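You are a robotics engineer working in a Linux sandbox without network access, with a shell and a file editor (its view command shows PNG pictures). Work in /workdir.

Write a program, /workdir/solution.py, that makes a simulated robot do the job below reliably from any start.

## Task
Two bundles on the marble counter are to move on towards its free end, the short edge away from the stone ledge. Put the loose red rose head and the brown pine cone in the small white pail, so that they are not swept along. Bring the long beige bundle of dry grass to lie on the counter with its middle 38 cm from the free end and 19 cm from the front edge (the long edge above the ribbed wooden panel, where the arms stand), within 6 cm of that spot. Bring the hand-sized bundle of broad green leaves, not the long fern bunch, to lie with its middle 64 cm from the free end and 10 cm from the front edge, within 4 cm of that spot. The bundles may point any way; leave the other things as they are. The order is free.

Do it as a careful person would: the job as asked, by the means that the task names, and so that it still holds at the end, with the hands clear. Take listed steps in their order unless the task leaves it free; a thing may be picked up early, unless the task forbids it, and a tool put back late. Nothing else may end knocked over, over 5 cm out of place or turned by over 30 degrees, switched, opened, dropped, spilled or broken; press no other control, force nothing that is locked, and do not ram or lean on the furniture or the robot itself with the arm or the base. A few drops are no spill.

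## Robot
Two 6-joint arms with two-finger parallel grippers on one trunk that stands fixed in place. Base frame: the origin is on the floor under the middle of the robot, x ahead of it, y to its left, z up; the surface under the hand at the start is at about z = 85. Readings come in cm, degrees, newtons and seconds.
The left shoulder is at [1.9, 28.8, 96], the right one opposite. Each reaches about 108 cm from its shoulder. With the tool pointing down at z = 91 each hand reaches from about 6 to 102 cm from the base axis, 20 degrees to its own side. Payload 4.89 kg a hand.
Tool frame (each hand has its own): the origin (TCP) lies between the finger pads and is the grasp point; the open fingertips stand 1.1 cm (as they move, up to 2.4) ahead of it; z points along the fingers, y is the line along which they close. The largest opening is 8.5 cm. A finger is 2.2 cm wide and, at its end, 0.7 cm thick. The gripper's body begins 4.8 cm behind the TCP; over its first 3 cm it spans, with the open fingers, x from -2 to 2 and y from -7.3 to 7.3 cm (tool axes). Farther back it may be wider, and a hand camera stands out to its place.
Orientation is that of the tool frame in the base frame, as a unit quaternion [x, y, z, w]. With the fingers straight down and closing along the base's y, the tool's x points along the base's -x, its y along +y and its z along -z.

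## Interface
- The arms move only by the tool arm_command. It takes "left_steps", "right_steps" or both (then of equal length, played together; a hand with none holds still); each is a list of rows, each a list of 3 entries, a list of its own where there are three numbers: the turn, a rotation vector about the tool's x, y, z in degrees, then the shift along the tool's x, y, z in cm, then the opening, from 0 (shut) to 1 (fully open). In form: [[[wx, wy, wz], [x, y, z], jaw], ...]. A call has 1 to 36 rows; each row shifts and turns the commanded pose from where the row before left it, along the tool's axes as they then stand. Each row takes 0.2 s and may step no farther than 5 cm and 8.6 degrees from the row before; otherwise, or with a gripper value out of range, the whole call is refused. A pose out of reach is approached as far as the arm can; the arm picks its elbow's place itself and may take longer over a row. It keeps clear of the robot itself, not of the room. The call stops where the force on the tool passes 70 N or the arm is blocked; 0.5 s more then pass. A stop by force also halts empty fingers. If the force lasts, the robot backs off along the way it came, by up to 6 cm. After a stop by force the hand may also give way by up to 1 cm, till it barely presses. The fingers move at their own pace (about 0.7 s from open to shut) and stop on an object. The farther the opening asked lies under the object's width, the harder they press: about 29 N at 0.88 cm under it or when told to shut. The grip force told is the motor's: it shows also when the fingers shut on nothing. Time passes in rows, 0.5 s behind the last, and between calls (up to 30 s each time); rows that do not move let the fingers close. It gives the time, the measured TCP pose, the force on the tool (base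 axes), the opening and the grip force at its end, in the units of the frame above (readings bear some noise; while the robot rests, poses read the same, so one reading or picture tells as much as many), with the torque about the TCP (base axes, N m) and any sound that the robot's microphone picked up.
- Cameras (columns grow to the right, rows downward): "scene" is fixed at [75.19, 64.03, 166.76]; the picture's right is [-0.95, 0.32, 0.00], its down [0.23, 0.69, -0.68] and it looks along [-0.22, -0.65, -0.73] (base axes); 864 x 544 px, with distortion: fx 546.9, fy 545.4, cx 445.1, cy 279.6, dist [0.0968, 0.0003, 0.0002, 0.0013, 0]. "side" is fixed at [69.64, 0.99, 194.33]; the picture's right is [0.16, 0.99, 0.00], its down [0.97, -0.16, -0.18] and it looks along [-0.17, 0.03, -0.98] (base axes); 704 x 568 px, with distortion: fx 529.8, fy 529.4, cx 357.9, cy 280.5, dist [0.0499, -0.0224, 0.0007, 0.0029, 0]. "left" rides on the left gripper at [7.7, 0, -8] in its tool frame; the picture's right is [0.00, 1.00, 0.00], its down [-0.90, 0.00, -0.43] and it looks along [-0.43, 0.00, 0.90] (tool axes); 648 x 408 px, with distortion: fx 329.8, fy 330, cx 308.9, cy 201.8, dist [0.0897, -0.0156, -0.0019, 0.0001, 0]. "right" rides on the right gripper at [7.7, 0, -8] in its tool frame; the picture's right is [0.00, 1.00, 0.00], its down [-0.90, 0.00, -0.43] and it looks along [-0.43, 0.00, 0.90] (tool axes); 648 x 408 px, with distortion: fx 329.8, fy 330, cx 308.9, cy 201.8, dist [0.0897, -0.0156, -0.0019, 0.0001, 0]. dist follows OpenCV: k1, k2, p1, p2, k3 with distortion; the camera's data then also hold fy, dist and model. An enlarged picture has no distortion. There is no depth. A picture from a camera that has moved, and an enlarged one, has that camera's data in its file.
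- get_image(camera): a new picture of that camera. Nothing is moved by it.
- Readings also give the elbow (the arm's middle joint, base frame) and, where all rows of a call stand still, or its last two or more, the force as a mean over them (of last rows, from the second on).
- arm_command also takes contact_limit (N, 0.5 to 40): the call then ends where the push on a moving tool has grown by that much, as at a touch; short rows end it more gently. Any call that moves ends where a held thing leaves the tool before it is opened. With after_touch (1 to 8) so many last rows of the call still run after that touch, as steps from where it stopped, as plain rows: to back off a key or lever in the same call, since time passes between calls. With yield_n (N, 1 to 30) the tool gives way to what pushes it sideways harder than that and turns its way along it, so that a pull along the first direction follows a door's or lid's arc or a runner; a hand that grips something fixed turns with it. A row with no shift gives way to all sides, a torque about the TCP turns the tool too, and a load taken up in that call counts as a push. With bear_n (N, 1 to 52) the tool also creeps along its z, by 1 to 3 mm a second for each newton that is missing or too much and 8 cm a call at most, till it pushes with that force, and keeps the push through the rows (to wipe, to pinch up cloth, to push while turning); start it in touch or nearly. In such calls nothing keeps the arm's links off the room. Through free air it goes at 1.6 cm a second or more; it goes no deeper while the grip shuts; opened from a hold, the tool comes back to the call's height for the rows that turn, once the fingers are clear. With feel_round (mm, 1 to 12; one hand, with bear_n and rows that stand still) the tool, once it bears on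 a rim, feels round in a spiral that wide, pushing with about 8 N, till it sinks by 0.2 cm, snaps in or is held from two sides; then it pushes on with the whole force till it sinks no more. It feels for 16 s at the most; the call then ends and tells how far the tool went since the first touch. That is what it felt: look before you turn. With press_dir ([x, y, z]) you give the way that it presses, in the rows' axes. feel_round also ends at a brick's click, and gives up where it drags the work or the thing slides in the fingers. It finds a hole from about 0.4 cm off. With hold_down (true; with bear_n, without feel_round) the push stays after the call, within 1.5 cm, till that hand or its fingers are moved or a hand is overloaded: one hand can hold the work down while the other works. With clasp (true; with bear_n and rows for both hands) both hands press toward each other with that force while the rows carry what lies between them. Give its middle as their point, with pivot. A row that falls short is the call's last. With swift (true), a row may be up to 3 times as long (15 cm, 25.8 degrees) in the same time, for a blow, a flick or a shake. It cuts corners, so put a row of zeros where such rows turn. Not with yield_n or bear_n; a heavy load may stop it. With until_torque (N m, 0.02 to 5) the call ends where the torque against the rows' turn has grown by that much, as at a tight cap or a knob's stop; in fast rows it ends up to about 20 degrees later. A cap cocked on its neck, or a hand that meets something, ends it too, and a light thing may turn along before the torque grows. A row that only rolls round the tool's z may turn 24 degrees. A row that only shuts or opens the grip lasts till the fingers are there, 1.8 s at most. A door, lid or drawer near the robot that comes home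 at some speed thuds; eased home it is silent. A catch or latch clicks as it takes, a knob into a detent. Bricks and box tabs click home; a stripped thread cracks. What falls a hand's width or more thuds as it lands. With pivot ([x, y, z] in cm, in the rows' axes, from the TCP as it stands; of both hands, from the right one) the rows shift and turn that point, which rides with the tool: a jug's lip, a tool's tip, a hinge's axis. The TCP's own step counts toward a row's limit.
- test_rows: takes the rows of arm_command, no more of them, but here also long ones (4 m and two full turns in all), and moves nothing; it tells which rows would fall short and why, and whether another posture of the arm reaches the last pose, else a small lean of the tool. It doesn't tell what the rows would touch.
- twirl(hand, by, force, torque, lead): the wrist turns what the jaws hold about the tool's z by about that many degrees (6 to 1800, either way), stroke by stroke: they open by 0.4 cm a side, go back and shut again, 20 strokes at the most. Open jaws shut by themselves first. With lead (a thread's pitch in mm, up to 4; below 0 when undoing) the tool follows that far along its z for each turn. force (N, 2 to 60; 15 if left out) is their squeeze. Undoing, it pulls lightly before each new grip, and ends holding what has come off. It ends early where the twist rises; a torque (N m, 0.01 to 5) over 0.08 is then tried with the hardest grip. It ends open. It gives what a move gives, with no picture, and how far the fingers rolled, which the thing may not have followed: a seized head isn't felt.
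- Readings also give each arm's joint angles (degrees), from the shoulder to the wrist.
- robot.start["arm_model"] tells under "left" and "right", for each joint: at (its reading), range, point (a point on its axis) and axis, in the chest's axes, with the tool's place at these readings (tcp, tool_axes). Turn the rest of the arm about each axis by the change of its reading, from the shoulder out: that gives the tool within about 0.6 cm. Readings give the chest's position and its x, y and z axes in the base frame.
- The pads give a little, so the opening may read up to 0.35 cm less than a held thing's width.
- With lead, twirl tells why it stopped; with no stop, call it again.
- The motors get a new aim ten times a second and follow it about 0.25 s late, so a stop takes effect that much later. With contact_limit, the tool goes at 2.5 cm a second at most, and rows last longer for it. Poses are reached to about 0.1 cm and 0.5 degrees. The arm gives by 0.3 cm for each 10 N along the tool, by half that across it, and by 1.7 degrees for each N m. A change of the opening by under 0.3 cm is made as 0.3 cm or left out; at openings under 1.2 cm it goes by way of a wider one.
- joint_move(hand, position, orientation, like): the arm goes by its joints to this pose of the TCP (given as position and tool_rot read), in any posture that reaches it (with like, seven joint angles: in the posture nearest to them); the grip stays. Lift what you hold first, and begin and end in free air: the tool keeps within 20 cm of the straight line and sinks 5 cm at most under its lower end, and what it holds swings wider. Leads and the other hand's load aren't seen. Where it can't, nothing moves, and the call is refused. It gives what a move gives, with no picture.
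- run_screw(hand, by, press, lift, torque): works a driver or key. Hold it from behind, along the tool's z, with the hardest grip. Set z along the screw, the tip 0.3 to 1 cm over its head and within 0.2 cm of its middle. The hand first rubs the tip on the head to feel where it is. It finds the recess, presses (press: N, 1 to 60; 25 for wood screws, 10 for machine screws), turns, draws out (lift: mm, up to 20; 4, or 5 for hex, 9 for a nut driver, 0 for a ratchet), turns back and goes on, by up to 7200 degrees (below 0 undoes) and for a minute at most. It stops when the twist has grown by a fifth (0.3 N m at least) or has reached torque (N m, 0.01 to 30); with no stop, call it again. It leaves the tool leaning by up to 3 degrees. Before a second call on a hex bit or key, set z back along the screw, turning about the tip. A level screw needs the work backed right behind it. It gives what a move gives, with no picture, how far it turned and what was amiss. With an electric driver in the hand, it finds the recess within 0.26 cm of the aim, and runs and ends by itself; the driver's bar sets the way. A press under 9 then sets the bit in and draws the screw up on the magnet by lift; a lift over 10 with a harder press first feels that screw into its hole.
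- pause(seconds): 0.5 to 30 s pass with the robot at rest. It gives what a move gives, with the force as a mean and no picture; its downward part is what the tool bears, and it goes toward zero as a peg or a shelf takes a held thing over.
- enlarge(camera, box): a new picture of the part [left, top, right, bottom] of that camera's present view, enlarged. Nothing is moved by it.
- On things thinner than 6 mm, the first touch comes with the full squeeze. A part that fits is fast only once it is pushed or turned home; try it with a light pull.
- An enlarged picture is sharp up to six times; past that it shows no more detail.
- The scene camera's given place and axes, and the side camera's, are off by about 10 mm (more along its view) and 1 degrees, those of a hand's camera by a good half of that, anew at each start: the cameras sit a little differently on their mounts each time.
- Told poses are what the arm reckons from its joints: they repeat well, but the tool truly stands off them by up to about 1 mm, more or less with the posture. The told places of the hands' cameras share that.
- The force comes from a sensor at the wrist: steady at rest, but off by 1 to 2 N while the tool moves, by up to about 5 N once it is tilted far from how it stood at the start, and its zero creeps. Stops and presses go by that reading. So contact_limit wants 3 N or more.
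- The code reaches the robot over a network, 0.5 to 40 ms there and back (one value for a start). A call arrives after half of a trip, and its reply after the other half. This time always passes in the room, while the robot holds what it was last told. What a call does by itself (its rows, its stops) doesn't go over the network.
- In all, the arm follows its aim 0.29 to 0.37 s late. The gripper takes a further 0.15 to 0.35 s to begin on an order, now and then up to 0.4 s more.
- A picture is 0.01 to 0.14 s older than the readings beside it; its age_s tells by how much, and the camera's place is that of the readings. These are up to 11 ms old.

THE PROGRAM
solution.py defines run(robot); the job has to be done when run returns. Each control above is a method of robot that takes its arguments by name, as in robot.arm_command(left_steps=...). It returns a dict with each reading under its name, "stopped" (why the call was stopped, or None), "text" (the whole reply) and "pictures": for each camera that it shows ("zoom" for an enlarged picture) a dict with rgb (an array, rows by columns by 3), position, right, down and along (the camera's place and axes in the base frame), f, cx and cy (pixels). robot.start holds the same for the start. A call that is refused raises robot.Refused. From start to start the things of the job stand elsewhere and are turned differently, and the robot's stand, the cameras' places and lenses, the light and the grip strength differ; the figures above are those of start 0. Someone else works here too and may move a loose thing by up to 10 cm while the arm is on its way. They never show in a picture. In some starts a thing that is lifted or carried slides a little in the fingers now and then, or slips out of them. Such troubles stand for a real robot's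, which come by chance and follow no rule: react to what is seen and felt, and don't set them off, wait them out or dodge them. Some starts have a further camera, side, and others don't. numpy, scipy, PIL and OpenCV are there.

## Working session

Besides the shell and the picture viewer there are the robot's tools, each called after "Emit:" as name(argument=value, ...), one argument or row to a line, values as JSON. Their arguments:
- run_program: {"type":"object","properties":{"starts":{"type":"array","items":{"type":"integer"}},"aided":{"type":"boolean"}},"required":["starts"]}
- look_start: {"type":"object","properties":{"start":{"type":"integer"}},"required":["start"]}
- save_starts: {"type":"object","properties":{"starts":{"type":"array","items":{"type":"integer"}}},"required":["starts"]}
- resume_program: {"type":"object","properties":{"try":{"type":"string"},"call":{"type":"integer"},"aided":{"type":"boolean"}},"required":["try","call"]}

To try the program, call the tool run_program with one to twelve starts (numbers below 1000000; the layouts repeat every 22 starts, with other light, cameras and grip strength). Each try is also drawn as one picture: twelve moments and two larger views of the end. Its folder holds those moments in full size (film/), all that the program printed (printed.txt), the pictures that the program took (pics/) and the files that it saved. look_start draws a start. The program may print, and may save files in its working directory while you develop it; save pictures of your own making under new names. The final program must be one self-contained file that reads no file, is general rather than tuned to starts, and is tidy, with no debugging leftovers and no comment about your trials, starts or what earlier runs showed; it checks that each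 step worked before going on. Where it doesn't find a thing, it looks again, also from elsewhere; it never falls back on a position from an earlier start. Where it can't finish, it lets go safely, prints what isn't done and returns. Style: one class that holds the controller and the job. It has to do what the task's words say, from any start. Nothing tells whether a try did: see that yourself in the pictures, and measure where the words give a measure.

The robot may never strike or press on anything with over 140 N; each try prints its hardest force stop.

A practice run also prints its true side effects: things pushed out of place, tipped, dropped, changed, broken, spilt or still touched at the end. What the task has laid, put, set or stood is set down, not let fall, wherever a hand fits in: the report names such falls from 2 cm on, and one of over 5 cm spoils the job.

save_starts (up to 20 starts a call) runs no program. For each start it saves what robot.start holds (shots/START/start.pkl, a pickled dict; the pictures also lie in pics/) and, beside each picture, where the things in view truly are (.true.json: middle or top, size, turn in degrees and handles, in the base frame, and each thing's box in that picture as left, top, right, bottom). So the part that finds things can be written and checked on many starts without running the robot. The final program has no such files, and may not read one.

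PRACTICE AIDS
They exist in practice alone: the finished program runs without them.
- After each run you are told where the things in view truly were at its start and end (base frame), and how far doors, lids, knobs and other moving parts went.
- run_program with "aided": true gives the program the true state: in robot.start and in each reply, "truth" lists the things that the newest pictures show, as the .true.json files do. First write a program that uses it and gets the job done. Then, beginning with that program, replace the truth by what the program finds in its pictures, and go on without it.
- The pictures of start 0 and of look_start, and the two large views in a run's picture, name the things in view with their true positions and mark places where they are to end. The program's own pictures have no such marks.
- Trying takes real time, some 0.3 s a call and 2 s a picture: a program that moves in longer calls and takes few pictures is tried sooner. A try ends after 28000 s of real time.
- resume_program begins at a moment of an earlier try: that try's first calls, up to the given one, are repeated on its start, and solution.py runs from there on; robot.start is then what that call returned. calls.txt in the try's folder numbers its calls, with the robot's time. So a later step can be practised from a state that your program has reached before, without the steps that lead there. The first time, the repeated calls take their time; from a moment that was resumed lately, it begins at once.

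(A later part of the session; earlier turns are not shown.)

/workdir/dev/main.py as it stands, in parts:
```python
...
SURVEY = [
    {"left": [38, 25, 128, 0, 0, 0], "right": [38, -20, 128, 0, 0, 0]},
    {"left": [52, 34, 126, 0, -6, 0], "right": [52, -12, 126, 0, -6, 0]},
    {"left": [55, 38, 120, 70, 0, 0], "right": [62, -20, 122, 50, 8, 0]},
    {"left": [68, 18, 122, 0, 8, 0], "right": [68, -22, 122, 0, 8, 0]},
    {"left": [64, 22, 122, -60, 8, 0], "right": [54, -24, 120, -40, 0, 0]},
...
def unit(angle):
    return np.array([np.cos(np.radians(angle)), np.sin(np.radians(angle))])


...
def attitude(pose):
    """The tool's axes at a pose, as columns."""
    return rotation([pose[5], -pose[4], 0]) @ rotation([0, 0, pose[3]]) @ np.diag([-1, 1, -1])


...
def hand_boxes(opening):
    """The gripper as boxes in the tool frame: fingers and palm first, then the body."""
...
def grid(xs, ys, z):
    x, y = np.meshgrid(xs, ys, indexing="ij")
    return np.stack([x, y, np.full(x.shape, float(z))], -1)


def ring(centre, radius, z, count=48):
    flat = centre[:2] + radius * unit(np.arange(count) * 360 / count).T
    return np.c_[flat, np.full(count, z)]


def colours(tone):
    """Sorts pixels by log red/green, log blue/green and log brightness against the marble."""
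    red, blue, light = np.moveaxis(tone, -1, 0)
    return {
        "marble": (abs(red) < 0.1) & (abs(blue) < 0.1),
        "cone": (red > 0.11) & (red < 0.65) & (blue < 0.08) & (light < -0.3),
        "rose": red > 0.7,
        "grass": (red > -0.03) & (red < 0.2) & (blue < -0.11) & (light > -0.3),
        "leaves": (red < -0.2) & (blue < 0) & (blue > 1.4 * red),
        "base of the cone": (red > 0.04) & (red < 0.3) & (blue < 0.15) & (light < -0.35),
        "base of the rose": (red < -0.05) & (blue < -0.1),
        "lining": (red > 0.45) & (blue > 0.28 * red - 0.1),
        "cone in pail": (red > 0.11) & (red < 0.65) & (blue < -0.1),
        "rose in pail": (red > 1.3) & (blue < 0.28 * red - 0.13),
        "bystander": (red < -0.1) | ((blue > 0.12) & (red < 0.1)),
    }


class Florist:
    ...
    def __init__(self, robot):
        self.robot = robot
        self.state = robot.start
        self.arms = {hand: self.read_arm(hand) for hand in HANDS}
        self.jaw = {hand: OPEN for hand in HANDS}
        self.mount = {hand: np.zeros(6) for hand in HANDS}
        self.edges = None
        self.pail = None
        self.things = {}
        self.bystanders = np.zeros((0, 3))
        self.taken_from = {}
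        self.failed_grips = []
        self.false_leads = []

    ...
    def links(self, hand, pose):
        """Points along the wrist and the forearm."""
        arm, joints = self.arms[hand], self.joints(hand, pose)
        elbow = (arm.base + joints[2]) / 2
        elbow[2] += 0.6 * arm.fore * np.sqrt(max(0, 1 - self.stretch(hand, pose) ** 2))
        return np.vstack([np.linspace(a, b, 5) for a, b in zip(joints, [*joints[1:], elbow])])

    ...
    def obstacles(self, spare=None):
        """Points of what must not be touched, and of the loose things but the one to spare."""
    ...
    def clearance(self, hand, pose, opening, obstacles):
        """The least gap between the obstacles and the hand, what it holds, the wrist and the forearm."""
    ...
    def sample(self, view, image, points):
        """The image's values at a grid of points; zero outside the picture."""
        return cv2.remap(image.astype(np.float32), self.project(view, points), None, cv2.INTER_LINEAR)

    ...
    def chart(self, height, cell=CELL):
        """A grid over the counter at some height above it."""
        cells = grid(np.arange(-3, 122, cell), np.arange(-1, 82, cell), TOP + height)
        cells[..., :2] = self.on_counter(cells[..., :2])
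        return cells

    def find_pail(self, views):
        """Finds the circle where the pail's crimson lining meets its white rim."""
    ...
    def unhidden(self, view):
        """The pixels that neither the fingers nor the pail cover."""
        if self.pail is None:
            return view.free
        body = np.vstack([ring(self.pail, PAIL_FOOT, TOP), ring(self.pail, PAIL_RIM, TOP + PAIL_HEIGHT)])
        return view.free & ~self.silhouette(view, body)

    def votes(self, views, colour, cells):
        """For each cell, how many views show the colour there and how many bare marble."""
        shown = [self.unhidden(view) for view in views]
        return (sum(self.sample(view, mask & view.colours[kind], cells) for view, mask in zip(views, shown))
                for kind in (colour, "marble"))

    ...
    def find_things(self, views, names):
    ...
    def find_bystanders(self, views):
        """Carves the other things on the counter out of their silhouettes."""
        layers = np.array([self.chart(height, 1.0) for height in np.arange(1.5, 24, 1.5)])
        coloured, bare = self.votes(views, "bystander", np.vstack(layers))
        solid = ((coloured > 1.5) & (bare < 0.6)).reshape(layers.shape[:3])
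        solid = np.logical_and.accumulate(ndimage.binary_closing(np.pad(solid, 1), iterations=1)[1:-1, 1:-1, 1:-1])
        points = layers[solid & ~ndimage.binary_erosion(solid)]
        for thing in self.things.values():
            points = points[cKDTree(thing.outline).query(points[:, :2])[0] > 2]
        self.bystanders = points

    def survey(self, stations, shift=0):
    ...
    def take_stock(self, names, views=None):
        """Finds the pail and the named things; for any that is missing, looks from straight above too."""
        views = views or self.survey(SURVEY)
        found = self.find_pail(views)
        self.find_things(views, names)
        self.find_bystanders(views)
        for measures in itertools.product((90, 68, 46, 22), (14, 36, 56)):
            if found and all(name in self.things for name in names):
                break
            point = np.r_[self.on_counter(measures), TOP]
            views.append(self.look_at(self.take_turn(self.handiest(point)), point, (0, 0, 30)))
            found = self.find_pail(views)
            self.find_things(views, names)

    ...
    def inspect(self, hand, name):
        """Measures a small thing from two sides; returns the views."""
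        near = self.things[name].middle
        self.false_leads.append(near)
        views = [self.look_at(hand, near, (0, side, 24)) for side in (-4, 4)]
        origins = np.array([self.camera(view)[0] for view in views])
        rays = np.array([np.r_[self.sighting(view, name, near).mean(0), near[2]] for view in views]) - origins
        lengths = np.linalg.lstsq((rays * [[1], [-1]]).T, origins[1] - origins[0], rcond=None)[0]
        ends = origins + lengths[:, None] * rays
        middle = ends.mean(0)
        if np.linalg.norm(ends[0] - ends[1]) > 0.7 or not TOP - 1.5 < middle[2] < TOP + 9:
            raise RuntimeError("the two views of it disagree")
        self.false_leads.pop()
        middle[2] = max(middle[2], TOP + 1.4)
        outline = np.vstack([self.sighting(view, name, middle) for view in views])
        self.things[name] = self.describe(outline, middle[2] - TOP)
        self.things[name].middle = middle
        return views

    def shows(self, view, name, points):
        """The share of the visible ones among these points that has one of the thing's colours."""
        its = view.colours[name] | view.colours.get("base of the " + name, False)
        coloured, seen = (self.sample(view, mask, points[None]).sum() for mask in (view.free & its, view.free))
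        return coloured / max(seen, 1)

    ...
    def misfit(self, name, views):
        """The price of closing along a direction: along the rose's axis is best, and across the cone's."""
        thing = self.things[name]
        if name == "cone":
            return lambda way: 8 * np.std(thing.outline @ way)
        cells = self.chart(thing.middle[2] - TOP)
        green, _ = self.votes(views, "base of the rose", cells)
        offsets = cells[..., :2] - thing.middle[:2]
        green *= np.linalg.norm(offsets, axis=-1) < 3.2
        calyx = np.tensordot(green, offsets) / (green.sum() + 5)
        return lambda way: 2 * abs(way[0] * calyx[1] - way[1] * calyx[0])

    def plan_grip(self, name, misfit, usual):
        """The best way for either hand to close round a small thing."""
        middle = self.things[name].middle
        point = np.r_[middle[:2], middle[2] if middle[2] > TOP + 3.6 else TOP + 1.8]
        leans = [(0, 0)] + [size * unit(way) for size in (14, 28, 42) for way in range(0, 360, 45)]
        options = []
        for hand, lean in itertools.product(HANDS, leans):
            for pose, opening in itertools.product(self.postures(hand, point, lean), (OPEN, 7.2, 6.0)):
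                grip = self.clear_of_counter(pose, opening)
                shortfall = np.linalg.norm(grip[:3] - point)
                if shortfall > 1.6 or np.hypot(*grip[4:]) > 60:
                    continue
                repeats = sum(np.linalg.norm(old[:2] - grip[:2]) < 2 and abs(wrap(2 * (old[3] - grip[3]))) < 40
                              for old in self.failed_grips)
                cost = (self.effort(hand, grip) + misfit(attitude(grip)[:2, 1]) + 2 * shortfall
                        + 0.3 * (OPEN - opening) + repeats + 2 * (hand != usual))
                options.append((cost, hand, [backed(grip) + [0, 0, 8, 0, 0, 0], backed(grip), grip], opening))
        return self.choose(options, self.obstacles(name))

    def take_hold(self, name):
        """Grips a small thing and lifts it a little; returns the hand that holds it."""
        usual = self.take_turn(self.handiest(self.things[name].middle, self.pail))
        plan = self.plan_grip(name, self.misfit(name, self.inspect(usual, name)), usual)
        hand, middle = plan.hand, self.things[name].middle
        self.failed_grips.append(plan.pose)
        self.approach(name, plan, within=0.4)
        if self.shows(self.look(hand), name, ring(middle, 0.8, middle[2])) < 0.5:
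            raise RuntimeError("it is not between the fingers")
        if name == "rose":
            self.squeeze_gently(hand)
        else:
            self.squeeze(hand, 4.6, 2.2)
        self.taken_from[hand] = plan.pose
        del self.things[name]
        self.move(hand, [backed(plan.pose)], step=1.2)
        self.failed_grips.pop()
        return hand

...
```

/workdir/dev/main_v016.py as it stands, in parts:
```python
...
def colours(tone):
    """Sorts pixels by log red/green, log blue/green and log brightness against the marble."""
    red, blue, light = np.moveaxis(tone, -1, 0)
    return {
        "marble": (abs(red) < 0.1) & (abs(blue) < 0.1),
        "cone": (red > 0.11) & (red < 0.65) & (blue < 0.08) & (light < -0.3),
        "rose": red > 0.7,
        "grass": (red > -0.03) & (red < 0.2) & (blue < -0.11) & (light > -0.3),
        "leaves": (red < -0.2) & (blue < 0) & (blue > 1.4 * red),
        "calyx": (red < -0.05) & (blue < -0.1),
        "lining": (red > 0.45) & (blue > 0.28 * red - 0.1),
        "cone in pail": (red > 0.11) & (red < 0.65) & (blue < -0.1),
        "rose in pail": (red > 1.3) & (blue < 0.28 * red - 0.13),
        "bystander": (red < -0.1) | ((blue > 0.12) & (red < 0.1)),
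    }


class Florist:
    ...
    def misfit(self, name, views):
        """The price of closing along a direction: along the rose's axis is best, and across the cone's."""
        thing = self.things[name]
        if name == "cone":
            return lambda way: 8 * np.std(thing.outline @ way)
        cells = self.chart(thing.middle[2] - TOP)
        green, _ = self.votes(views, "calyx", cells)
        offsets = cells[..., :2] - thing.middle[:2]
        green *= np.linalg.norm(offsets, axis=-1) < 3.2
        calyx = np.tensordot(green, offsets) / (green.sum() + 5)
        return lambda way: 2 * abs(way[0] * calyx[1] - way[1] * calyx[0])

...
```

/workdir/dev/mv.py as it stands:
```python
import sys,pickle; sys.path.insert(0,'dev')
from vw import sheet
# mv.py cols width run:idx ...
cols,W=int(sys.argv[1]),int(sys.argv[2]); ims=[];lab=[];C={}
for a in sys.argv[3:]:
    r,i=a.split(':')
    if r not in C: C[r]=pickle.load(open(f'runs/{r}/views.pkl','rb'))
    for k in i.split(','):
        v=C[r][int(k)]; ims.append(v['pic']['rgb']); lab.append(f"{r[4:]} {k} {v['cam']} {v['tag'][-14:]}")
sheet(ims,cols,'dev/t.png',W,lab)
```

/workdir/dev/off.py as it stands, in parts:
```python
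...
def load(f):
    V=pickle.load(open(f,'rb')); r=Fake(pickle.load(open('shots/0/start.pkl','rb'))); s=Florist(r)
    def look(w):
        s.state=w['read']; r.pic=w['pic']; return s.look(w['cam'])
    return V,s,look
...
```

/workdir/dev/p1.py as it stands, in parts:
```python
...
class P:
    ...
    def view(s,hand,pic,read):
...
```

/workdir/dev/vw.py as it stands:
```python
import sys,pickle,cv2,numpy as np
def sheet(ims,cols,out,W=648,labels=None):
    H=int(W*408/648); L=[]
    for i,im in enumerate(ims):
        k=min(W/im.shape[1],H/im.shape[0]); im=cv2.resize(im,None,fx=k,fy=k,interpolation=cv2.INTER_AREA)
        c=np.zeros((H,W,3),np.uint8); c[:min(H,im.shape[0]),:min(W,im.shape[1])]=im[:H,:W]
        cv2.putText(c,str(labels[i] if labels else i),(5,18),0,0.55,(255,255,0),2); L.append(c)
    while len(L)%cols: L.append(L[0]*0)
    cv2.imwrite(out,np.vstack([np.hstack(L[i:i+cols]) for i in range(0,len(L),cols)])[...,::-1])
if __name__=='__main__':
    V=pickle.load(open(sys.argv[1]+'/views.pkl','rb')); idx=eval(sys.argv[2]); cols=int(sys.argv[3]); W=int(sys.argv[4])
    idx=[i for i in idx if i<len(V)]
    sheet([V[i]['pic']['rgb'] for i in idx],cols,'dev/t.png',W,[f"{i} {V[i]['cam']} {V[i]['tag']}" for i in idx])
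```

Emit:
run_program(
  starts=[14,15,16,20],
  aided=true,
)

```text
start 14: the program ran to its end; ended at 771 s after 588 calls; force stops 0; side effects: none; picture: runs/017_start14/film.png
truly, at the start (base frame, cm): rose head middle [45.6, 4.7, 86.7], turned -35.0 degrees; dye pail middle [82.5, -14.8, 92.5], turned -88.0 degrees; pine cone middle [86.5, 2.1, 87.8], turned 148.0 degrees; dry grass bundle middle [62.0, 3.0, 87.7], turned 0.0 degrees; marble counter top [49.0, 10.0, 85.0], turned -90.0 degrees; bundle of washed leaves middle [45.4, -22.7, 86.7], turned 0.0 degrees
truly, at the end (base frame, cm): rose head middle [81.9, -11.3, 86.6], turned 38.0 degrees; dye pail middle [82.5, -14.8, 92.5], turned -88.0 degrees; pine cone middle [82.7, -16.2, 86.8], turned 19.0 degrees; dry grass bundle middle [62.0, 3.0, 87.7], turned 0.0 degrees; marble counter top [49.0, 10.0, 85.0], turned -90.0 degrees; bundle of washed leaves middle [45.4, -22.7, 86.7], turned 0.0 degrees; fern bunch middle [52.0, -43.2, 89.4], turned -90.0 degrees; rose petal middle [36.6, -46.3, 85.1], turned 110.0 degrees; rose petal middle [62.2, 60.3, 85.2], turned -100.0 degrees
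truly, parts that move: blue tape dispenser roll turns from 0 (shut) to 360 (open) degrees: -0 at the start, -0 to -0 on the way, -0 at the end; blue small tape dispenser roll turns from 0 (shut) to 360 (open) degrees: -0 at the start, -0 to -0 on the way, -0 at the end
stow cone: it has moved
stow cone: drop 18
   cone lies at pail+[-16.5, 10.1, 1.5]
stow cone: drop 16
   cone lies at pail+[-9.8, 8.8, 1.4]
stow cone: drop 14
   cone lies at pail+[1.0, -12.6, 1.4]
stow rose: drop 17
   rose lies at pail+[0.6, -22.9, 1.7]
stow rose: the right hand stopped short: stopped in row 3 (right hand): the force on the tool changed by as much as was asked; the commanded pose now lies on the row's line, as far along as the tool got
stow rose: the right hand stopped short: stopped in row 12 (right hand): the force on the tool changed by as much as was asked; the commanded pose now lies on the row's line, as far along as the tool got
stow rose: the right hand stopped short: stopped in row 5 (right hand): the force on the tool changed by as much as was asked; the commanded pose now lies on the row's line, as far along as the tool got
stow rose: the right hand stopped short: stopped in row 10 (right hand): the force on the tool changed by as much as was asked; the commanded pose now lies on the row's line, as far along as the tool got
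stow rose: drop 21
   rose lies at pail+[-11.4, -2.2, 1.6]
stow rose: drop 13
   rose lies at pail+[0.4, -16.9, 1.2]
Not done: the bundle of grass is not at its place; the bundle of leaves is not at its place.

start 15: the program ran to its end; ended at 661 s after 473 calls; force stops 0; side effects: none; picture: runs/017_start15/film.png
truly, at the start (base frame, cm): rose head middle [39.3, 9.1, 86.7], turned 31.0 degrees; dye pail middle [86.3, -14.9, 92.5], turned 24.0 degrees; pine cone middle [86.0, 9.4, 87.8], turned 158.0 degrees; dry grass bundle middle [62.0, 3.0, 87.7], turned 0.0 degrees; marble counter top [49.0, 10.0, 85.0], turned -90.0 degrees; bundle of washed leaves middle [45.4, -22.7, 86.7], turned 0.0 degrees
truly, at the end (base frame, cm): rose head middle [86.6, -12.1, 87.1], turned -24.0 degrees; dye pail middle [86.5, -14.9, 92.5], turned 24.0 degrees; pine cone middle [87.8, -17.0, 86.8], turned 145.0 degrees; dry grass bundle middle [62.0, 3.0, 87.7], turned 0.0 degrees; marble counter top [49.0, 10.0, 85.0], turned -90.0 degrees; bundle of washed leaves middle [45.4, -22.7, 86.7], turned 0.0 degrees; fern bunch middle [51.9, -43.3, 89.4], turned -90.0 degrees; rose petal middle [36.6, -46.3, 85.1], turned 110.0 degrees; rose petal middle [62.2, 60.3, 85.2], turned -100.0 degrees
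truly, parts that move: blue tape dispenser roll turns from 0 (shut) to 360 (open) degrees: -0 at the start, -0 to -0 on the way, -0 at the end; blue small tape dispenser roll turns from 0 (shut) to 360 (open) degrees: -0 at the start, -0 to -0 on the way, -0 at the end
stow cone: drop 21
   cone lies at pail+[-9.0, 0.6, 1.4]
stow cone: drop 17
   cone lies at pail+[-17.8, -6.9, 1.4]
stow cone: it is not between the fingers
stow cone: drop 18
   cone lies at pail+[-9.8, -4.0, 1.4]
stow rose: drop 19
   rose lies at pail+[-7.4, 1.5, 1.6]
stow rose: drop 14
   rose lies at pail+[-20.4, -5.7, 1.7]
stow rose: drop 17
   rose lies at pail+[-14.8, -10.0, 1.7]
Not done: the bundle of grass is not at its place; the bundle of leaves is not at its place.

start 16: the program ran to its end; ended at 704 s after 518 calls; force stops 0; side effects: none; picture: runs/017_start16/film.png
truly, at the start (base frame, cm): rose head middle [46.6, 8.6, 86.7], turned 95.0 degrees; dye pail middle [98.4, -22.4, 92.5], turned -89.0 degrees; pine cone middle [79.5, -18.6, 87.8], turned -93.0 degrees; dry grass bundle middle [62.0, -2.0, 87.7], turned 0.0 degrees; marble counter top [49.0, 5.0, 85.0], turned -90.0 degrees; bundle of washed leaves middle [46.9, -26.8, 86.7], turned -172.0 degrees
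truly, at the end (base frame, cm): rose head middle [99.8, -18.8, 87.1], turned 36.0 degrees; dye pail middle [98.8, -22.3, 92.5], turned -90.0 degrees; pine cone middle [99.8, -23.4, 86.8], turned -143.0 degrees; dry grass bundle middle [62.0, -2.0, 87.7], turned 0.0 degrees; marble counter top [49.0, 5.0, 85.0], turned -90.0 degrees; bundle of washed leaves middle [46.9, -26.8, 86.7], turned -172.0 degrees; fern bunch middle [52.0, -48.2, 89.4], turned -90.0 degrees; rose petal middle [36.6, -51.3, 85.1], turned 110.0 degrees; rose petal middle [62.2, 55.3, 85.2], turned -100.0 degrees
truly, parts that move: blue tape dispenser roll turns from 0 (shut) to 360 (open) degrees: -0 at the start, -0 to -0 on the way, -0 at the end; blue small tape dispenser roll turns from 0 (shut) to 360 (open) degrees: -0 at the start, -0 to -0 on the way, -0 at the end
stow cone: it has moved
stow cone: drop 20
   cone lies at pail+[-18.9, 1.5, 1.4]
stow cone: drop 15
   cone lies at pail+[-10.7, -5.4, 1.4]
stow cone: drop 17
   cone lies at pail+[-13.4, 1.4, 1.4]
stow rose: drop 19
   rose lies at pail+[-19.4, 5.4, 1.7]
stow rose: drop 14
   rose lies at pail+[-15.9, -9.0, 1.5]
stow rose: drop 16
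   rose lies at pail+[-9.7, -21.4, 1.7]
stow rose: the right hand stopped short: stopped in row 3 (right hand): the force on the tool changed by as much as was asked; the commanded pose now lies on the row's line, as far along as the tool got
Not done: the bundle of grass is not at its place; the bundle of leaves is not at its place.

start 20: the program ran to its end; ended at 1576 s after 986 calls; force stops 0; side effects: none; picture: runs/017_start20/film.png
truly, at the start (base frame, cm): rose head middle [37.8, 3.4, 86.7], turned -153.0 degrees; dye pail middle [86.2, -3.0, 92.5], turned 179.0 degrees; pine cone middle [77.4, -28.1, 87.8], turned -11.0 degrees; dry grass bundle middle [62.0, -2.0, 87.7], turned 0.0 degrees; marble counter top [49.0, 5.0, 85.0], turned -90.0 degrees; bundle of washed leaves middle [45.4, -27.7, 86.7], turned 0.0 degrees
truly, at the end (base frame, cm): rose head middle [88.4, 8.6, 86.7], turned 111.0 degrees; dye pail middle [86.7, -2.9, 92.5], turned 179.0 degrees; pine cone middle [87.2, -5.2, 88.2], turned 72.0 degrees; dry grass bundle middle [61.8, -2.0, 87.7], turned 0.0 degrees; marble counter top [49.0, 5.0, 85.0], turned -90.0 degrees; bundle of washed leaves middle [45.4, -27.7, 86.7], turned 0.0 degrees; fern bunch middle [52.0, -48.2, 89.4], turned -90.0 degrees; rose petal middle [36.6, -51.3, 85.1], turned 110.0 degrees; rose petal middle [62.2, 55.3, 85.2], turned -100.0 degrees
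truly, parts that move: blue tape dispenser roll turns from 0 (shut) to 360 (open) degrees: -0 at the start, -0 to -0 on the way, -0 at the end; blue small tape dispenser roll turns from 0 (shut) to 360 (open) degrees: -0 at the start, -0 to -0 on the way, 0 at the end
stow cone: drop 17
   cone lies at pail+[-16.8, -7.4, 1.4]
stow cone: drop 20
   cone lies at pail+[-18.2, -12.5, 1.4]
stow cone: drop 12
   cone lies at pail+[-6.4, 6.4, 2.8]
stow cone: it slipped in the fingers
stow rose: drop 16
   rose lies at pail+[-7.3, 10.5, 1.8]
stow rose: drop 14
   rose lies at pail+[-20.1, -1.3, 1.7]
stow rose: drop 20
   rose lies at pail+[1.7, 11.6, 1.7]
stow rose: there is no room for a hand
stow rose: there is no room for a hand
stow rose: there is no room for a hand
stow rose: there is no room for a hand
stow rose: there is no room for a hand
stow rose: there is no room for a hand
stow rose: there is no room for a hand
stow rose: there is no room for a hand
stow rose: there is no room for a hand
stow rose: there is no room for a hand
stow rose: there is no room for a hand
stow rose: there is no room for a hand
stow rose: there is no room for a hand
stow rose: there is no room for a hand
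stow rose: there is no room for a hand
stow rose: there is no room for a hand
stow rose: there is no room for a hand
stow rose: there is no room for a hand
stow rose: there is no room for a hand
stow rose: there is no room for a hand
stow rose: there is no room for a hand
Not done: the rose is not in the pail; the bundle of grass is not at its place; the bundle of leaves is not at its place.
```

```bash
cd /workdir; for r in 017_start14 017_start16; do echo == $r; grep -B8 "RAISED the right hand stopped" runs/$r/log.txt | grep -E "choose|stopped in row.*force|view" | grep -v RAISED | cut -c1-135; done; echo == 15;  grep -B9 "RAISED it is not between" runs/017_start15/log.txt | cut -c1-135 | tail -10; echo == 20; grep -B12 -A8 "RAISED it slipped" runs/017_start20/log.txt | cut -c1-135; grep -m1 -B4 "choose RAISED" runs/017_start20/log.txt | cut -c1-135
```

```text
== 017_start14
choose -> right [83.3, -38.0, 87.6, 43.0, 0.0, 0.0] 7.2 gap 1.8 cpu 0.0
  #278 view 92 right
  #279 t372 r n14 [83.5, -38.0, 94.1, 42.7, 0.0, -0.1] ask7.20 w7.24 g0.1 F[0.0, -0.3, -0.5] J6 -49.6 stopped in row 3 (right hand): th
choose -> right [83.3, -37.9, 87.6, 13.1, 0.0, 0.0] 8.5 gap 2.3 cpu 0.0
  #309 view 106 right
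  #310 t414 r n14 [83.3, -37.9, 89.9, 12.9, -0.0, 0.3] ask8.50 w8.52 g0.1 F[0.2, -0.3, -0.9] J6 -19.9 stopped in row 12 (right hand): t
choose -> right [83.3, -37.9, 87.6, 43.1, 0.0, 0.0] 8.5 gap 2.1 cpu 0.0
  #339 view 120 right
  #340 t455 r n14 [83.3, -37.8, 93.2, 42.8, -0.2, -0.2] ask8.50 w8.52 g0.1 F[0.0, -0.3, -0.7] J6 -49.6 stopped in row 5 (right hand): t
choose -> right [83.3, -37.9, 87.6, -106.9, 0.0, 0.0] 8.5 gap 2.7 cpu 0.0
  #369 view 134 right
  #370 t496 r n14 [83.4, -37.9, 90.8, -106.5, 0.5, 0.1] ask8.50 w8.52 g0.1 F[-0.2, -0.3, -0.9] J6 99.6 stopped in row 10 (right hand): 
== 017_start16
choose -> right [89.5, -43.5, 88.0, -110.5, -0.0, -14.0] 8.5 gap 1.6 cpu 0.5
  #450 view 122 right
  #451 t604 r n15 [89.5, -42.0, 94.4, -110.6, 0.1, -14.1] ask8.50 w8.51 g0.0 F[1.0, 0.4, 0.6] J6 105.2 stopped in row 3 (right hand): t
== 15
choose -> right [68.6, -22.1, 87.6, -24.2, 0.0, 0.0] 8.5 gap 2.3 cpu 0.2
approach cone
  #107 t154 r n1 [66.0, -25.5, 111.2, -34.4, 0.1, -0.1] ask8.50 w8.52 g0.0 F[-0.6, 0.9, -0.8] J6 37.4 
  #108 t155 r n4 [68.5, -22.1, 94.6, -24.0, -0.2, -0.2] ask8.50 w8.52 g0.1 F[-0.4, 0.6, 0.4] J6 29.9 
  #109 view 42 right
shows -> 0.8328829
  #110 t159 r n15 [68.7, -22.1, 87.5, -24.0, 0.2, 0.4] ask8.50 w8.52 g0.0 F[-0.3, 0.4, 0.8] J6 29.8 
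  #111 view 43 right
shows -> 0.49365234
take_hold RAISED it is not between the fingers
== 20
  #161 t225 r n1 [79.8, 3.9, 88.2, -77.5, 12.9, -22.5] ask1.64 w3.8 g41.9 F[0.2, 1.4, 0.6] J6 107.5 
  #162 t226 r n1 [79.8, 3.9, 88.2, -77.5, 12.9, -22.5] ask1.64 w3.8 g41.5 F[0.7, 1.4, 0.7] J6 107.5 
  #163 t227 r n1 [79.8, 3.9, 88.2, -77.5, 12.9, -22.5] ask1.64 w3.8 g42.0 F[0.7, 1.3, 0.4] J6 107.5 
  #164 t228 r n1 [79.8, 3.9, 88.2, -77.5, 12.9, -22.5] ask1.64 w3.8 g41.8 F[0.4, 1.4, 0.6] J6 107.5 
  #165 t230 r n6 [78.2, 6.6, 94.4, -77.5, 12.9, -22.5] ask1.64 w3.8 g42.6 F[0.7, 1.6, -0.5] J6 109.8 
put_in_pail right
choose -> right [86.7, -3.0, 100.0, 7.2, 13.4, 4.1] 4.6 gap 1.2 cpu 0.2
choose -> right [74.7, -3.0, 95.0, 7.2, 13.4, 4.1] 3.8 gap 1.6 cpu 0.1
  #166 t233 r n13 [73.6, 1.3, 95.1, -20.7, 13.3, -4.8] ask1.64 w1.6 g0.2 F[0.8, 0.6, 0.0] J6 45.9 stopped in row 10 (right hand): the h
  #167 t233 r n1 [73.6, 1.3, 95.1, -20.8, 13.2, -4.9] ask1.64 w1.6 g0.0 F[0.9, 0.6, 0.0] J6 45.9 
  #168 t234 r n1 [73.6, 1.3, 95.1, -20.8, 13.3, -4.8] ask1.64 w1.6 g0.1 F[1.0, 0.2, 0.1] J6 45.9 
  #169 t235 r n1 [73.6, 1.3, 95.1, -20.8, 13.2, -4.9] ask1.64 w1.6 g0.0 F[0.8, 0.6, 0.1] J6 45.9 
put_in_pail RAISED it slipped in the fingers
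recover
  #170 t236 r n1 [73.6, 1.3, 95.1, -20.8, 13.2, -4.9] ask2.40 w2.4 g0.0 F[0.8, 0.3, 0.3] J6 45.9 
  #171 t238 r n4 [71.9, 1.8, 101.8, -20.8, 13.3, -4.8] ask2.40 w2.4 g0.1 F[1.3, 0.0, -0.2] J6 46.9 
  #172 t241 r n12 [40.1, -35.0, 119.9, 0.1, -0.0, 0.1] ask2.40 w2.4 g0.0 F[0.1, -0.9, -0.3] J6 -11.2 
  #173 t243 r n1 [40.0, -35.0, 120.0, 0.2, -0.1, -0.0] ask8.50 w8.52 g0.0 F[0.4, -0.5, 0.1] J6 -11.3 
in_pail cone
choose -> right [83.4, -5.1, 111.5, -132.8, 9.6, 3.0] 8.5 gap 18.3 cpu 0.0
  #174 t247 r n18 [83.5, -5.2, 111.6, -132.6, 9.7, 3.1] ask8.50 w8.52 g0.1 F[1.2, -1.0, -0.6] J6 149.1 
  #463 t626 l n36 [86.7, 12.2, 110.7, 112.1, 11.7, -2.3] ask8.50 w8.52 g0.1 F[-0.7, 0.5, 1.4] J6 123.5 
  #464 t627 l n2 [86.7, 12.6, 110.7, 127.1, 12.0, -2.4] ask8.50 w8.52 g0.1 F[-1.6, 0.8, 2.5] J6 138.0 
  #465 view 122 left
inspect -> {'rose': ([88.4, 9.0, 86.4], -137, 13), 'grass': ([62.0, -1.7, 87.3], 84, 308), 'leaves': ([45.2, -27.7, 86.7], -159, 74)} 
choose RAISED there is no room for a hand
```

```bash
cd /workdir && python3 dev/mv.py 3 520 017_start14:90,92,106 017_start16:122 017_start15:43 017_start20:122
```

```text
(no output)
```

View /workdir/dev/t.png

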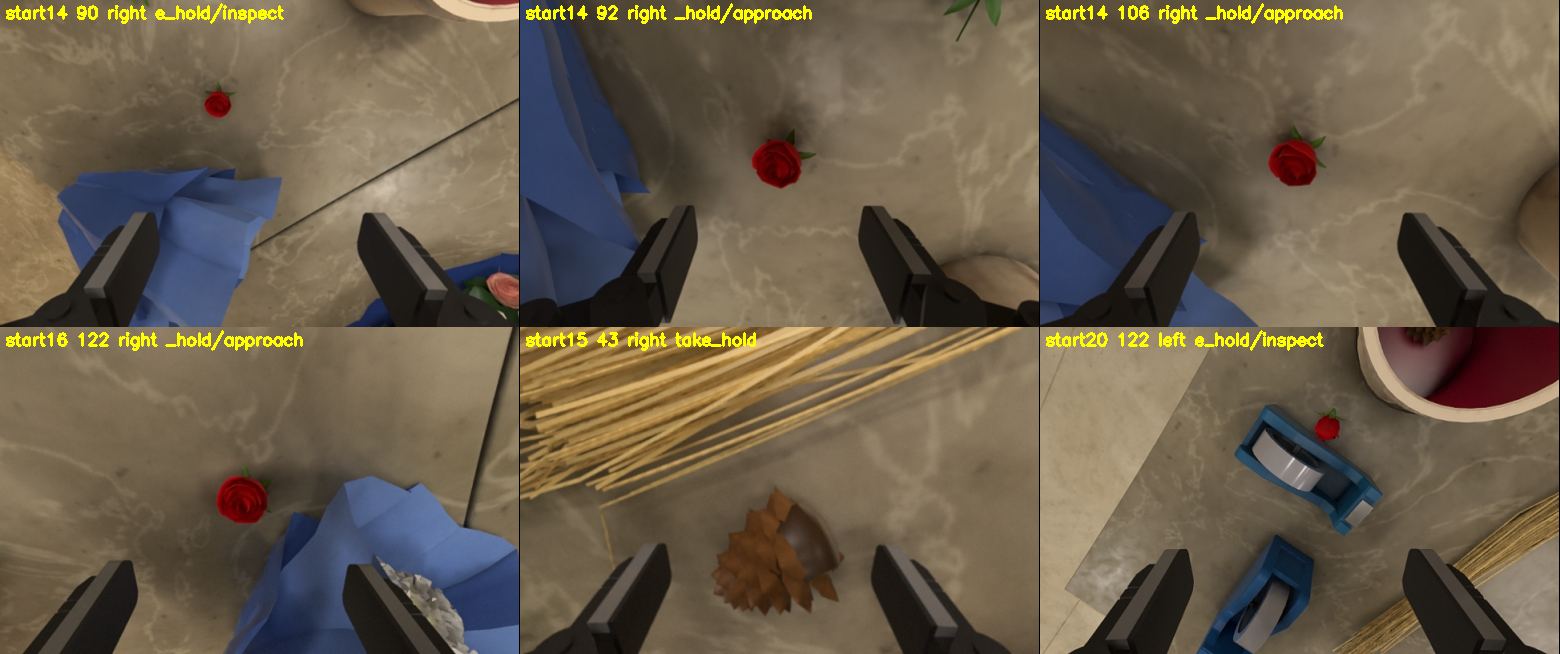

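```bash
cd /workdir && cat > dev/c2.py <<'EOF'
import sys; sys.path.insert(0,'dev')
from off import *
def carve(s,views,mode):
    layers = np.array([s.chart(height, 1.0) for height in np.arange(1.5, 24, 1.5)])
    coloured, bare = s.votes(views, "bystander", np.vstack(layers))
    seen=sum(s.sample(v,s.unhidden(v),np.vstack(layers)) for v in views)
    solid = ((coloured > 1.5) & (bare < 0.6))
    if mode==2: solid&=coloured>0.6*seen
    solid=solid.reshape(layers.shape[:3])
    solid = ndimage.binary_closing(np.pad(solid, 1), iterations=1)[1:-1, 1:-1, 1:-1]
    if mode==0: solid=np.logical_and.accumulate(solid)
    else:
        for k in range(1,len(solid)): solid[k]&=ndimage.maximum_filter(solid[k-1],3)
    return layers[solid]
rows=[]
for run,extra in (('017_start14',[90,91]),('017_start20',[121,122])):
    V,s,look=load(f'runs/{run}/views.pkl'); s.mount,s.edges=pickle.load(open(f'runs/{run}/cal.pkl','rb'))
    views=[look(w) for w in V[:10]]; s.find_pail(views); ex=[look(V[i]) for i in extra]; ims=[]
    for mode,vs in ((0,views),(1,views),(1,views+ex)):
        P=carve(s,vs,mode); im=np.zeros((90*4,128*4,3),np.uint8)
        for p in P[np.argsort(P[:,2])]:
            c=cv2.applyColorMap(np.uint8([[(p[2]-85)*11]]),cv2.COLORMAP_JET)[0,0].tolist(); x,y=int((p[1]+70)*4),int((p[0]-30)*4); cv2.rectangle(im,(x-2,y-2),(x+2,y+2),c,-1)
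        T={}
        for w in V: T.update(w['truth'])
        t=V[extra[0]]['truth']['rose head']['centre']; cv2.circle(im,(int((t[1]+70)*4),int((t[0]-30)*4)),7,(255,255,255),1)
        cv2.circle(im,(int((s.pail[1]+70)*4),int((s.pail[0]-30)*4)),28,(255,255,255),1); ims.append(im)
    rows.append(np.hstack(ims))
    print({k:(v.get('centre'),v.get('size')) for k,v in T.items() if 'pos' in k or 'tape' in k or 'fern' in k})
cv2.imwrite('dev/t.png',np.vstack(rows))
EOF
python3 dev/c2.py
```

```text
{'blue tape dispenser roll': ([80.6, 35.5, 92.1], None), 'fern bunch': ([52.0, -43.2, 89.4], [29.4, 39.8, 8.8]), 'tape dispenser': ([80.4, 37.8, 89.3], [17.0, 6.8, 8.7]), 'blue small tape dispenser roll': ([89.6, 18.5, 91.4], None), 'small tape dispenser': ([87.5, 18.5, 88.9], [15.3, 6.1, 7.8]), 'posy in blue paper': ([95.4, -51.6, 95.8], [26.8, 29.6, 21.6])}
{'blue tape dispenser roll': ([80.6, 30.5, 92.1], None), 'tape dispenser': ([80.4, 32.8, 89.3], [17.0, 6.8, 8.7]), 'fern bunch': ([52.0, -48.2, 89.4], [29.4, 39.8, 8.8]), 'blue small tape dispenser roll': ([89.6, 13.5, 91.4], None), 'small tape dispenser': ([87.5, 13.5, 88.9], [15.3, 6.1, 7.8]), 'posy in blue paper': ([94.4, -55.3, 95.8], [26.8, 29.6, 21.6])}
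```

View /workdir/dev/t.png

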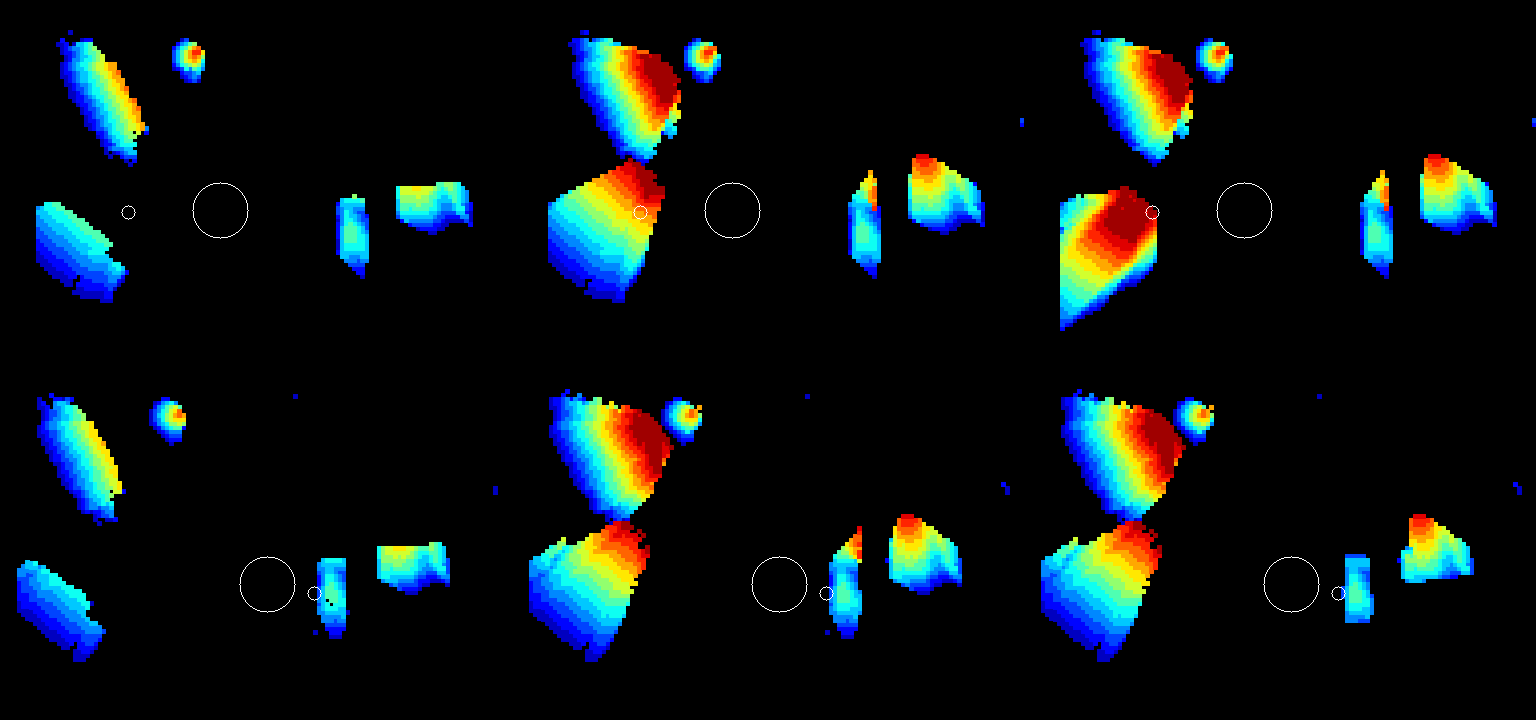

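```bash
cd /workdir && python3 - <<'EOF'
p='dev/main.py'
s=open(p).read()
def rep(old,new,n=1):
    global s
    assert s.count(old)==n,(old,s.count(old))
    s=s.replace(old,new)
rep('''        solid = np.logical_and.accumulate(ndimage.binary_closing(np.pad(solid, 1), iterations=1)[1:-1, 1:-1, 1:-1])
''','''        solid = ndimage.binary_closing(np.pad(solid, 1))[1:-1, 1:-1, 1:-1]
        for below, layer in zip(solid, solid[1:]):
            layer &= ndimage.maximum_filter(below, 3)
''')
rep('''        self.things = {}
''','''        self.things = {}
        self.overview = []
''')
rep('''        views = views or self.survey(SURVEY)
''','''        views = self.overview = views or self.survey(SURVEY)
''')
rep('''        self.things[name].middle = middle
        return views
''','''        self.things[name].middle = middle
        self.find_bystanders(self.overview + views)
        return views
''')
rep('''    red, blue, light = np.moveaxis(tone, -1, 0)
    return {
        "marble": (abs(red) < 0.1) & (abs(blue) < 0.1),
        "cone": (red > 0.11) & (red < 0.65) & (blue < 0.08) & (light < -0.3),
''','''    red, blue, light = np.moveaxis(tone, -1, 0)
    scales = (red > 0.11) & (red < 0.65) & (blue < 0.08) & (light < -0.3)
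    by_scales = ndimage.maximum_filter(ndimage.minimum_filter(scales, 5), 29)
    return {
        "marble": (abs(red) < 0.1) & (abs(blue) < 0.1),
        "cone": scales | (by_scales & (red > 0.04) & (red < 0.3) & (light < -0.35)),
''')
rep('''        "base of the cone": (red > 0.04) & (red < 0.3) & (blue < 0.15) & (light < -0.35),
        "base of the rose": (red''','''        "calyx": (red''')
rep('self.votes(views, "base of the rose", cells)','self.votes(views, "calyx", cells)')
rep('''        its = view.colours[name] | view.colours.get("base of the " + name, False)
''','''        its = view.colours[name] | (view.colours["calyx"] & (name == "rose"))
''')
rep('''        if self.shows(self.look(hand), name, ring(middle, 0.8, middle[2])) < 0.5:''','''        if self.shows(self.look(hand), name, ring(middle, 1.0, middle[2])) < 0.3:''')
rep('for size in (14, 28, 42) for way','for size in (7, 16, 28, 42) for way')
open(p,'w').write(s)
EOF
cat > dev/c3.py <<'EOF'
import sys; sys.path.insert(0,'dev')
from off import *
tiles=[]
for run in ['017_start14','017_start15','017_start16','017_start20','016_start126','016_start125']:
    V,s,look=load(f'runs/{run}/views.pkl'); s.mount,s.edges=pickle.load(open(f'runs/{run}/cal.pkl','rb'))
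    s.find_pail([look(w) for w in V[:10]])
    L=open(f'runs/{run}/log.txt').read().split('\n'); n=0
    for k,l in enumerate(L):
        if l.startswith('inspect') and l.endswith('cone') and n<4:
            idx=[int(x.split()[2]) for x in L[k:k+12] if ' view ' in x][:2]
            res=[x for x in L[k:k+14] if x.startswith('inspect ->')]
            if not res: continue
            m=np.array(eval(res[0][11:])['cone'][0]); n+=1
            vs=[look(V[i]) for i in idx]; it=iter(vs); s.look_at=lambda *a: next(it); s.find_bystanders=lambda v:None
            s.things['cone']=SimpleNamespace(middle=np.r_[m[:2],87.2]); s.inspect('right','cone'); t=s.things['cone']
            f=s.misfit('cone',vs); A=np.arange(0,180,5); c=[f(unit(a)) for a in A]; a=A[np.argmin(c)]
            T=V[idx[1]]['truth'].get('pine cone'); print(run,idx,t.middle,T and t.middle-T['centre'],round(np.ptp(c),1))
            cells=grid(m[0]+np.arange(-5,5,0.05),m[1]+np.arange(-5,5,0.05),t.middle[2]); im=s.sample(vs[0],V[idx[0]]['pic']['rgb'],cells).astype(np.uint8).copy()
            mk=(s.sample(vs[0],vs[0].colours['cone'],cells)>0.5).astype(np.uint8); cv2.drawContours(im,cv2.findContours(mk,cv2.RETR_LIST,cv2.CHAIN_APPROX_NONE)[0],-1,(0,255,255),1)
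            o=(t.middle[:2]-m[:2])/0.05+100; cv2.line(im,tuple((o+60*unit(a))[::-1].astype(int)),tuple((o-60*unit(a))[::-1].astype(int)),(255,255,0),1); tiles.append(im)
while len(tiles)%8: tiles.append(tiles[0]*0)
cv2.imwrite('dev/t.png',np.vstack([np.hstack(tiles[i:i+8]) for i in range(0,len(tiles),8)])[...,::-1])
V,s,look=load('runs/017_start20/views.pkl'); s.mount,s.edges=pickle.load(open('runs/017_start20/cal.pkl','rb'))
ov=[look(w) for w in V[111:121]]; s.find_pail(ov); s.find_things(ov,['rose','grass','leaves']); s.overview=ov
it=iter([look(V[121]),look(V[122])]); s.look_at=lambda *a: next(it); vs=s.inspect('left','rose'); print(s.things['rose'].middle,s.pail); t=time.time()
try: p=s.plan_grip('rose',s.misfit('rose',vs),'left'); print(p.hand,p.pose,p.opening,s.clearance(p.hand,p.pose,p.opening,s.obstacles('rose')))
except RuntimeError as e: print(e)
print(time.time()-t); B=s.bystanders; B=B[np.linalg.norm(B[:,:2]-s.things['rose'].middle[:2],axis=1)<3.2]; print(B)
EOF
python3 dev/c3.py
```

```text
017_start14 [10, 11] [86.54  2.16 86.4 ] [ 0.04  0.06 -1.4 ] 0.5
017_start14 [24, 25] [80.16  3.92 86.4 ] [ 0.06  0.02 -1.4 ] 0.2
017_start14 [39, 40] [65.71 -4.97 87.14] [-0.29 -0.17  0.64] 3.2
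017_start14 [54, 55] [72.99 -5.93 86.4 ] [0.29 0.17 0.  ] 3.4
017_start15 [10, 11] [85.91  9.17 86.4 ] [-0.09 -0.23 -1.4 ] 0.6
017_start15 [25, 26] [ 77.35 -15.06  86.4 ] [-0.15 -0.46  0.  ] 3.5
017_start15 [40, 41] [ 68.6  -22.15  86.45] [-0.1  -0.05  0.05] 3.0
017_start15 [55, 56] [ 68.55 -22.15  86.65] [-0.15 -0.05  0.25] 2.6
017_start16 [10, 11] [ 79.81 -18.73  86.85] [ 0.31 -0.13 -0.95] 0.8
017_start16 [24, 25] [ 73.81 -12.68  86.93] [ 0.31 -0.18 -0.87] 0.7
017_start16 [39, 40] [ 80.75 -21.06  86.82] [ 0.65 -0.16  0.42] 3.4
017_start16 [54, 55] [ 88.53 -27.86  86.4 ] [ 0.23 -0.06  0.  ] 2.9
017_start20 [10, 11] [ 77.36 -28.13  86.86] [-0.04 -0.03 -0.94] 0.8
017_start20 [25, 26] [ 69.45 -10.44  86.4 ] [-0.25 -0.04  0.  ] 3.4
017_start20 [40, 41] [ 68.44 -15.4   86.69] [0.14 0.1  0.29] 3.6
017_start20 [55, 56] [80.21  3.33 86.58] [-0.09 -0.07 -1.22] 0.7
016_start126 [10, 11] [ 79.4  -18.62  86.75] None 0.7
016_start126 [25, 26] [ 84.94 -14.14  86.5 ] None 2.7
016_start126 [40, 41] [ 84.92 -14.17  86.4 ] None 2.8
016_start126 [55, 56] [ 84.92 -14.19  86.4 ] None 2.9
016_start125 [10, 11] [86.02  9.23 86.67] None 0.6
016_start125 [25, 26] [99.97 -7.57 86.81] None 3.6
016_start125 [38, 39] [100.01  -7.57  86.67] None 3.8
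016_start125 [51, 52] [99.94 -7.58 86.92] None 3.8
[88.44  8.96 86.4 ] [ 86.74  -3.   100.  ]
there is no room for a hand
5.897456407546997
[]
```

View /workdir/dev/t.png

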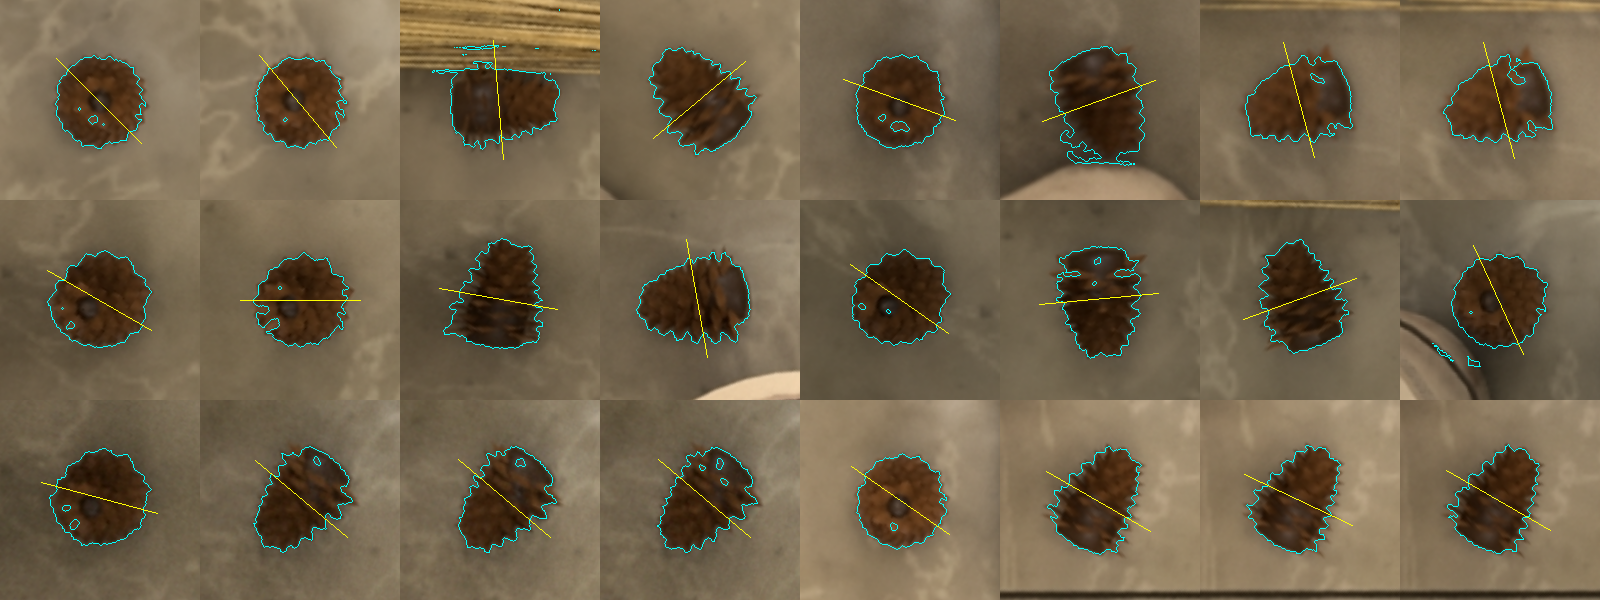

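```bash
cd /workdir && cat > dev/c4.py <<'EOF'
import sys; sys.path.insert(0,'dev')
from off import *
V,s,look=load('runs/017_start20/views.pkl'); s.mount,s.edges=pickle.load(open('runs/017_start20/cal.pkl','rb'))
ov=[look(w) for w in V[111:121]]; s.find_pail(ov); s.find_things(ov,['rose','grass','leaves']); s.overview=ov
it=iter([look(V[121]),look(V[122])]); s.look_at=lambda *a: next(it); vs=s.inspect('left','rose')
def ch(options,O,room=2):
    R=[]
    for cost,hand,path,op in options:
        pose=path[-1]; boxes=hand_boxes(op); loc=(O.points-pose[:3])@attitude(pose); near=np.linalg.norm(loc,axis=1)<30
        d=np.linalg.norm(np.maximum(abs(loc[near][:,None]-boxes.mean(1))-np.ptp(boxes,axis=1)/2,0),axis=-1)
        i,j=np.unravel_index(d.argmin(),d.shape); lk=O.tree.query(s.links(hand,pose))[0].min()-6
        R.append((round(min(d.min(),lk),2),-(d.min(1)<0.4).sum(),round(lk,1),hand,np.round(pose,1).tolist(),op,j,np.round(O.points[near][i],1).tolist()))
    for r in sorted(R,key=lambda r:(-r[0],-r[1]))[:8]: print(*r)
s.choose=ch; s.plan_grip('rose',s.misfit('rose',vs),'left')
EOF
python3 dev/c4.py
```

```text
0.0 -24 0.1 left [88.3, 9.0, 87.9, -73.2, 7.0, 0.0] 6.0 0 [92.0, 11.0, 86.5]
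0.0 -24 0.9 left [88.4, 8.9, 87.8, -93.2, 4.8, 2.7] 8.5 5 [81.0, 11.0, 92.5]
0.0 -24 0.9 left [88.4, 8.9, 87.8, -93.2, 4.8, 2.7] 7.2 7 [87.1, 13.0, 95.5]
0.0 -24 0.9 left [88.4, 8.9, 87.8, -93.2, 4.8, 2.7] 6.0 7 [87.1, 13.0, 95.5]
0.0 -24 0.9 left [88.4, 8.9, 87.8, -83.2, 4.8, 2.7] 7.2 7 [86.1, 13.0, 95.5]
0.0 -24 0.9 left [88.4, 8.9, 87.8, -83.2, 4.8, 2.7] 6.0 7 [86.1, 13.0, 95.5]
0.0 -24 0.9 left [88.4, 8.9, 87.8, 86.8, 4.8, 2.7] 8.5 2 [81.0, 11.0, 92.5]
0.0 -24 0.9 left [88.4, 8.9, 87.8, 86.8, 4.8, 2.7] 7.2 7 [87.1, 13.0, 95.5]
```

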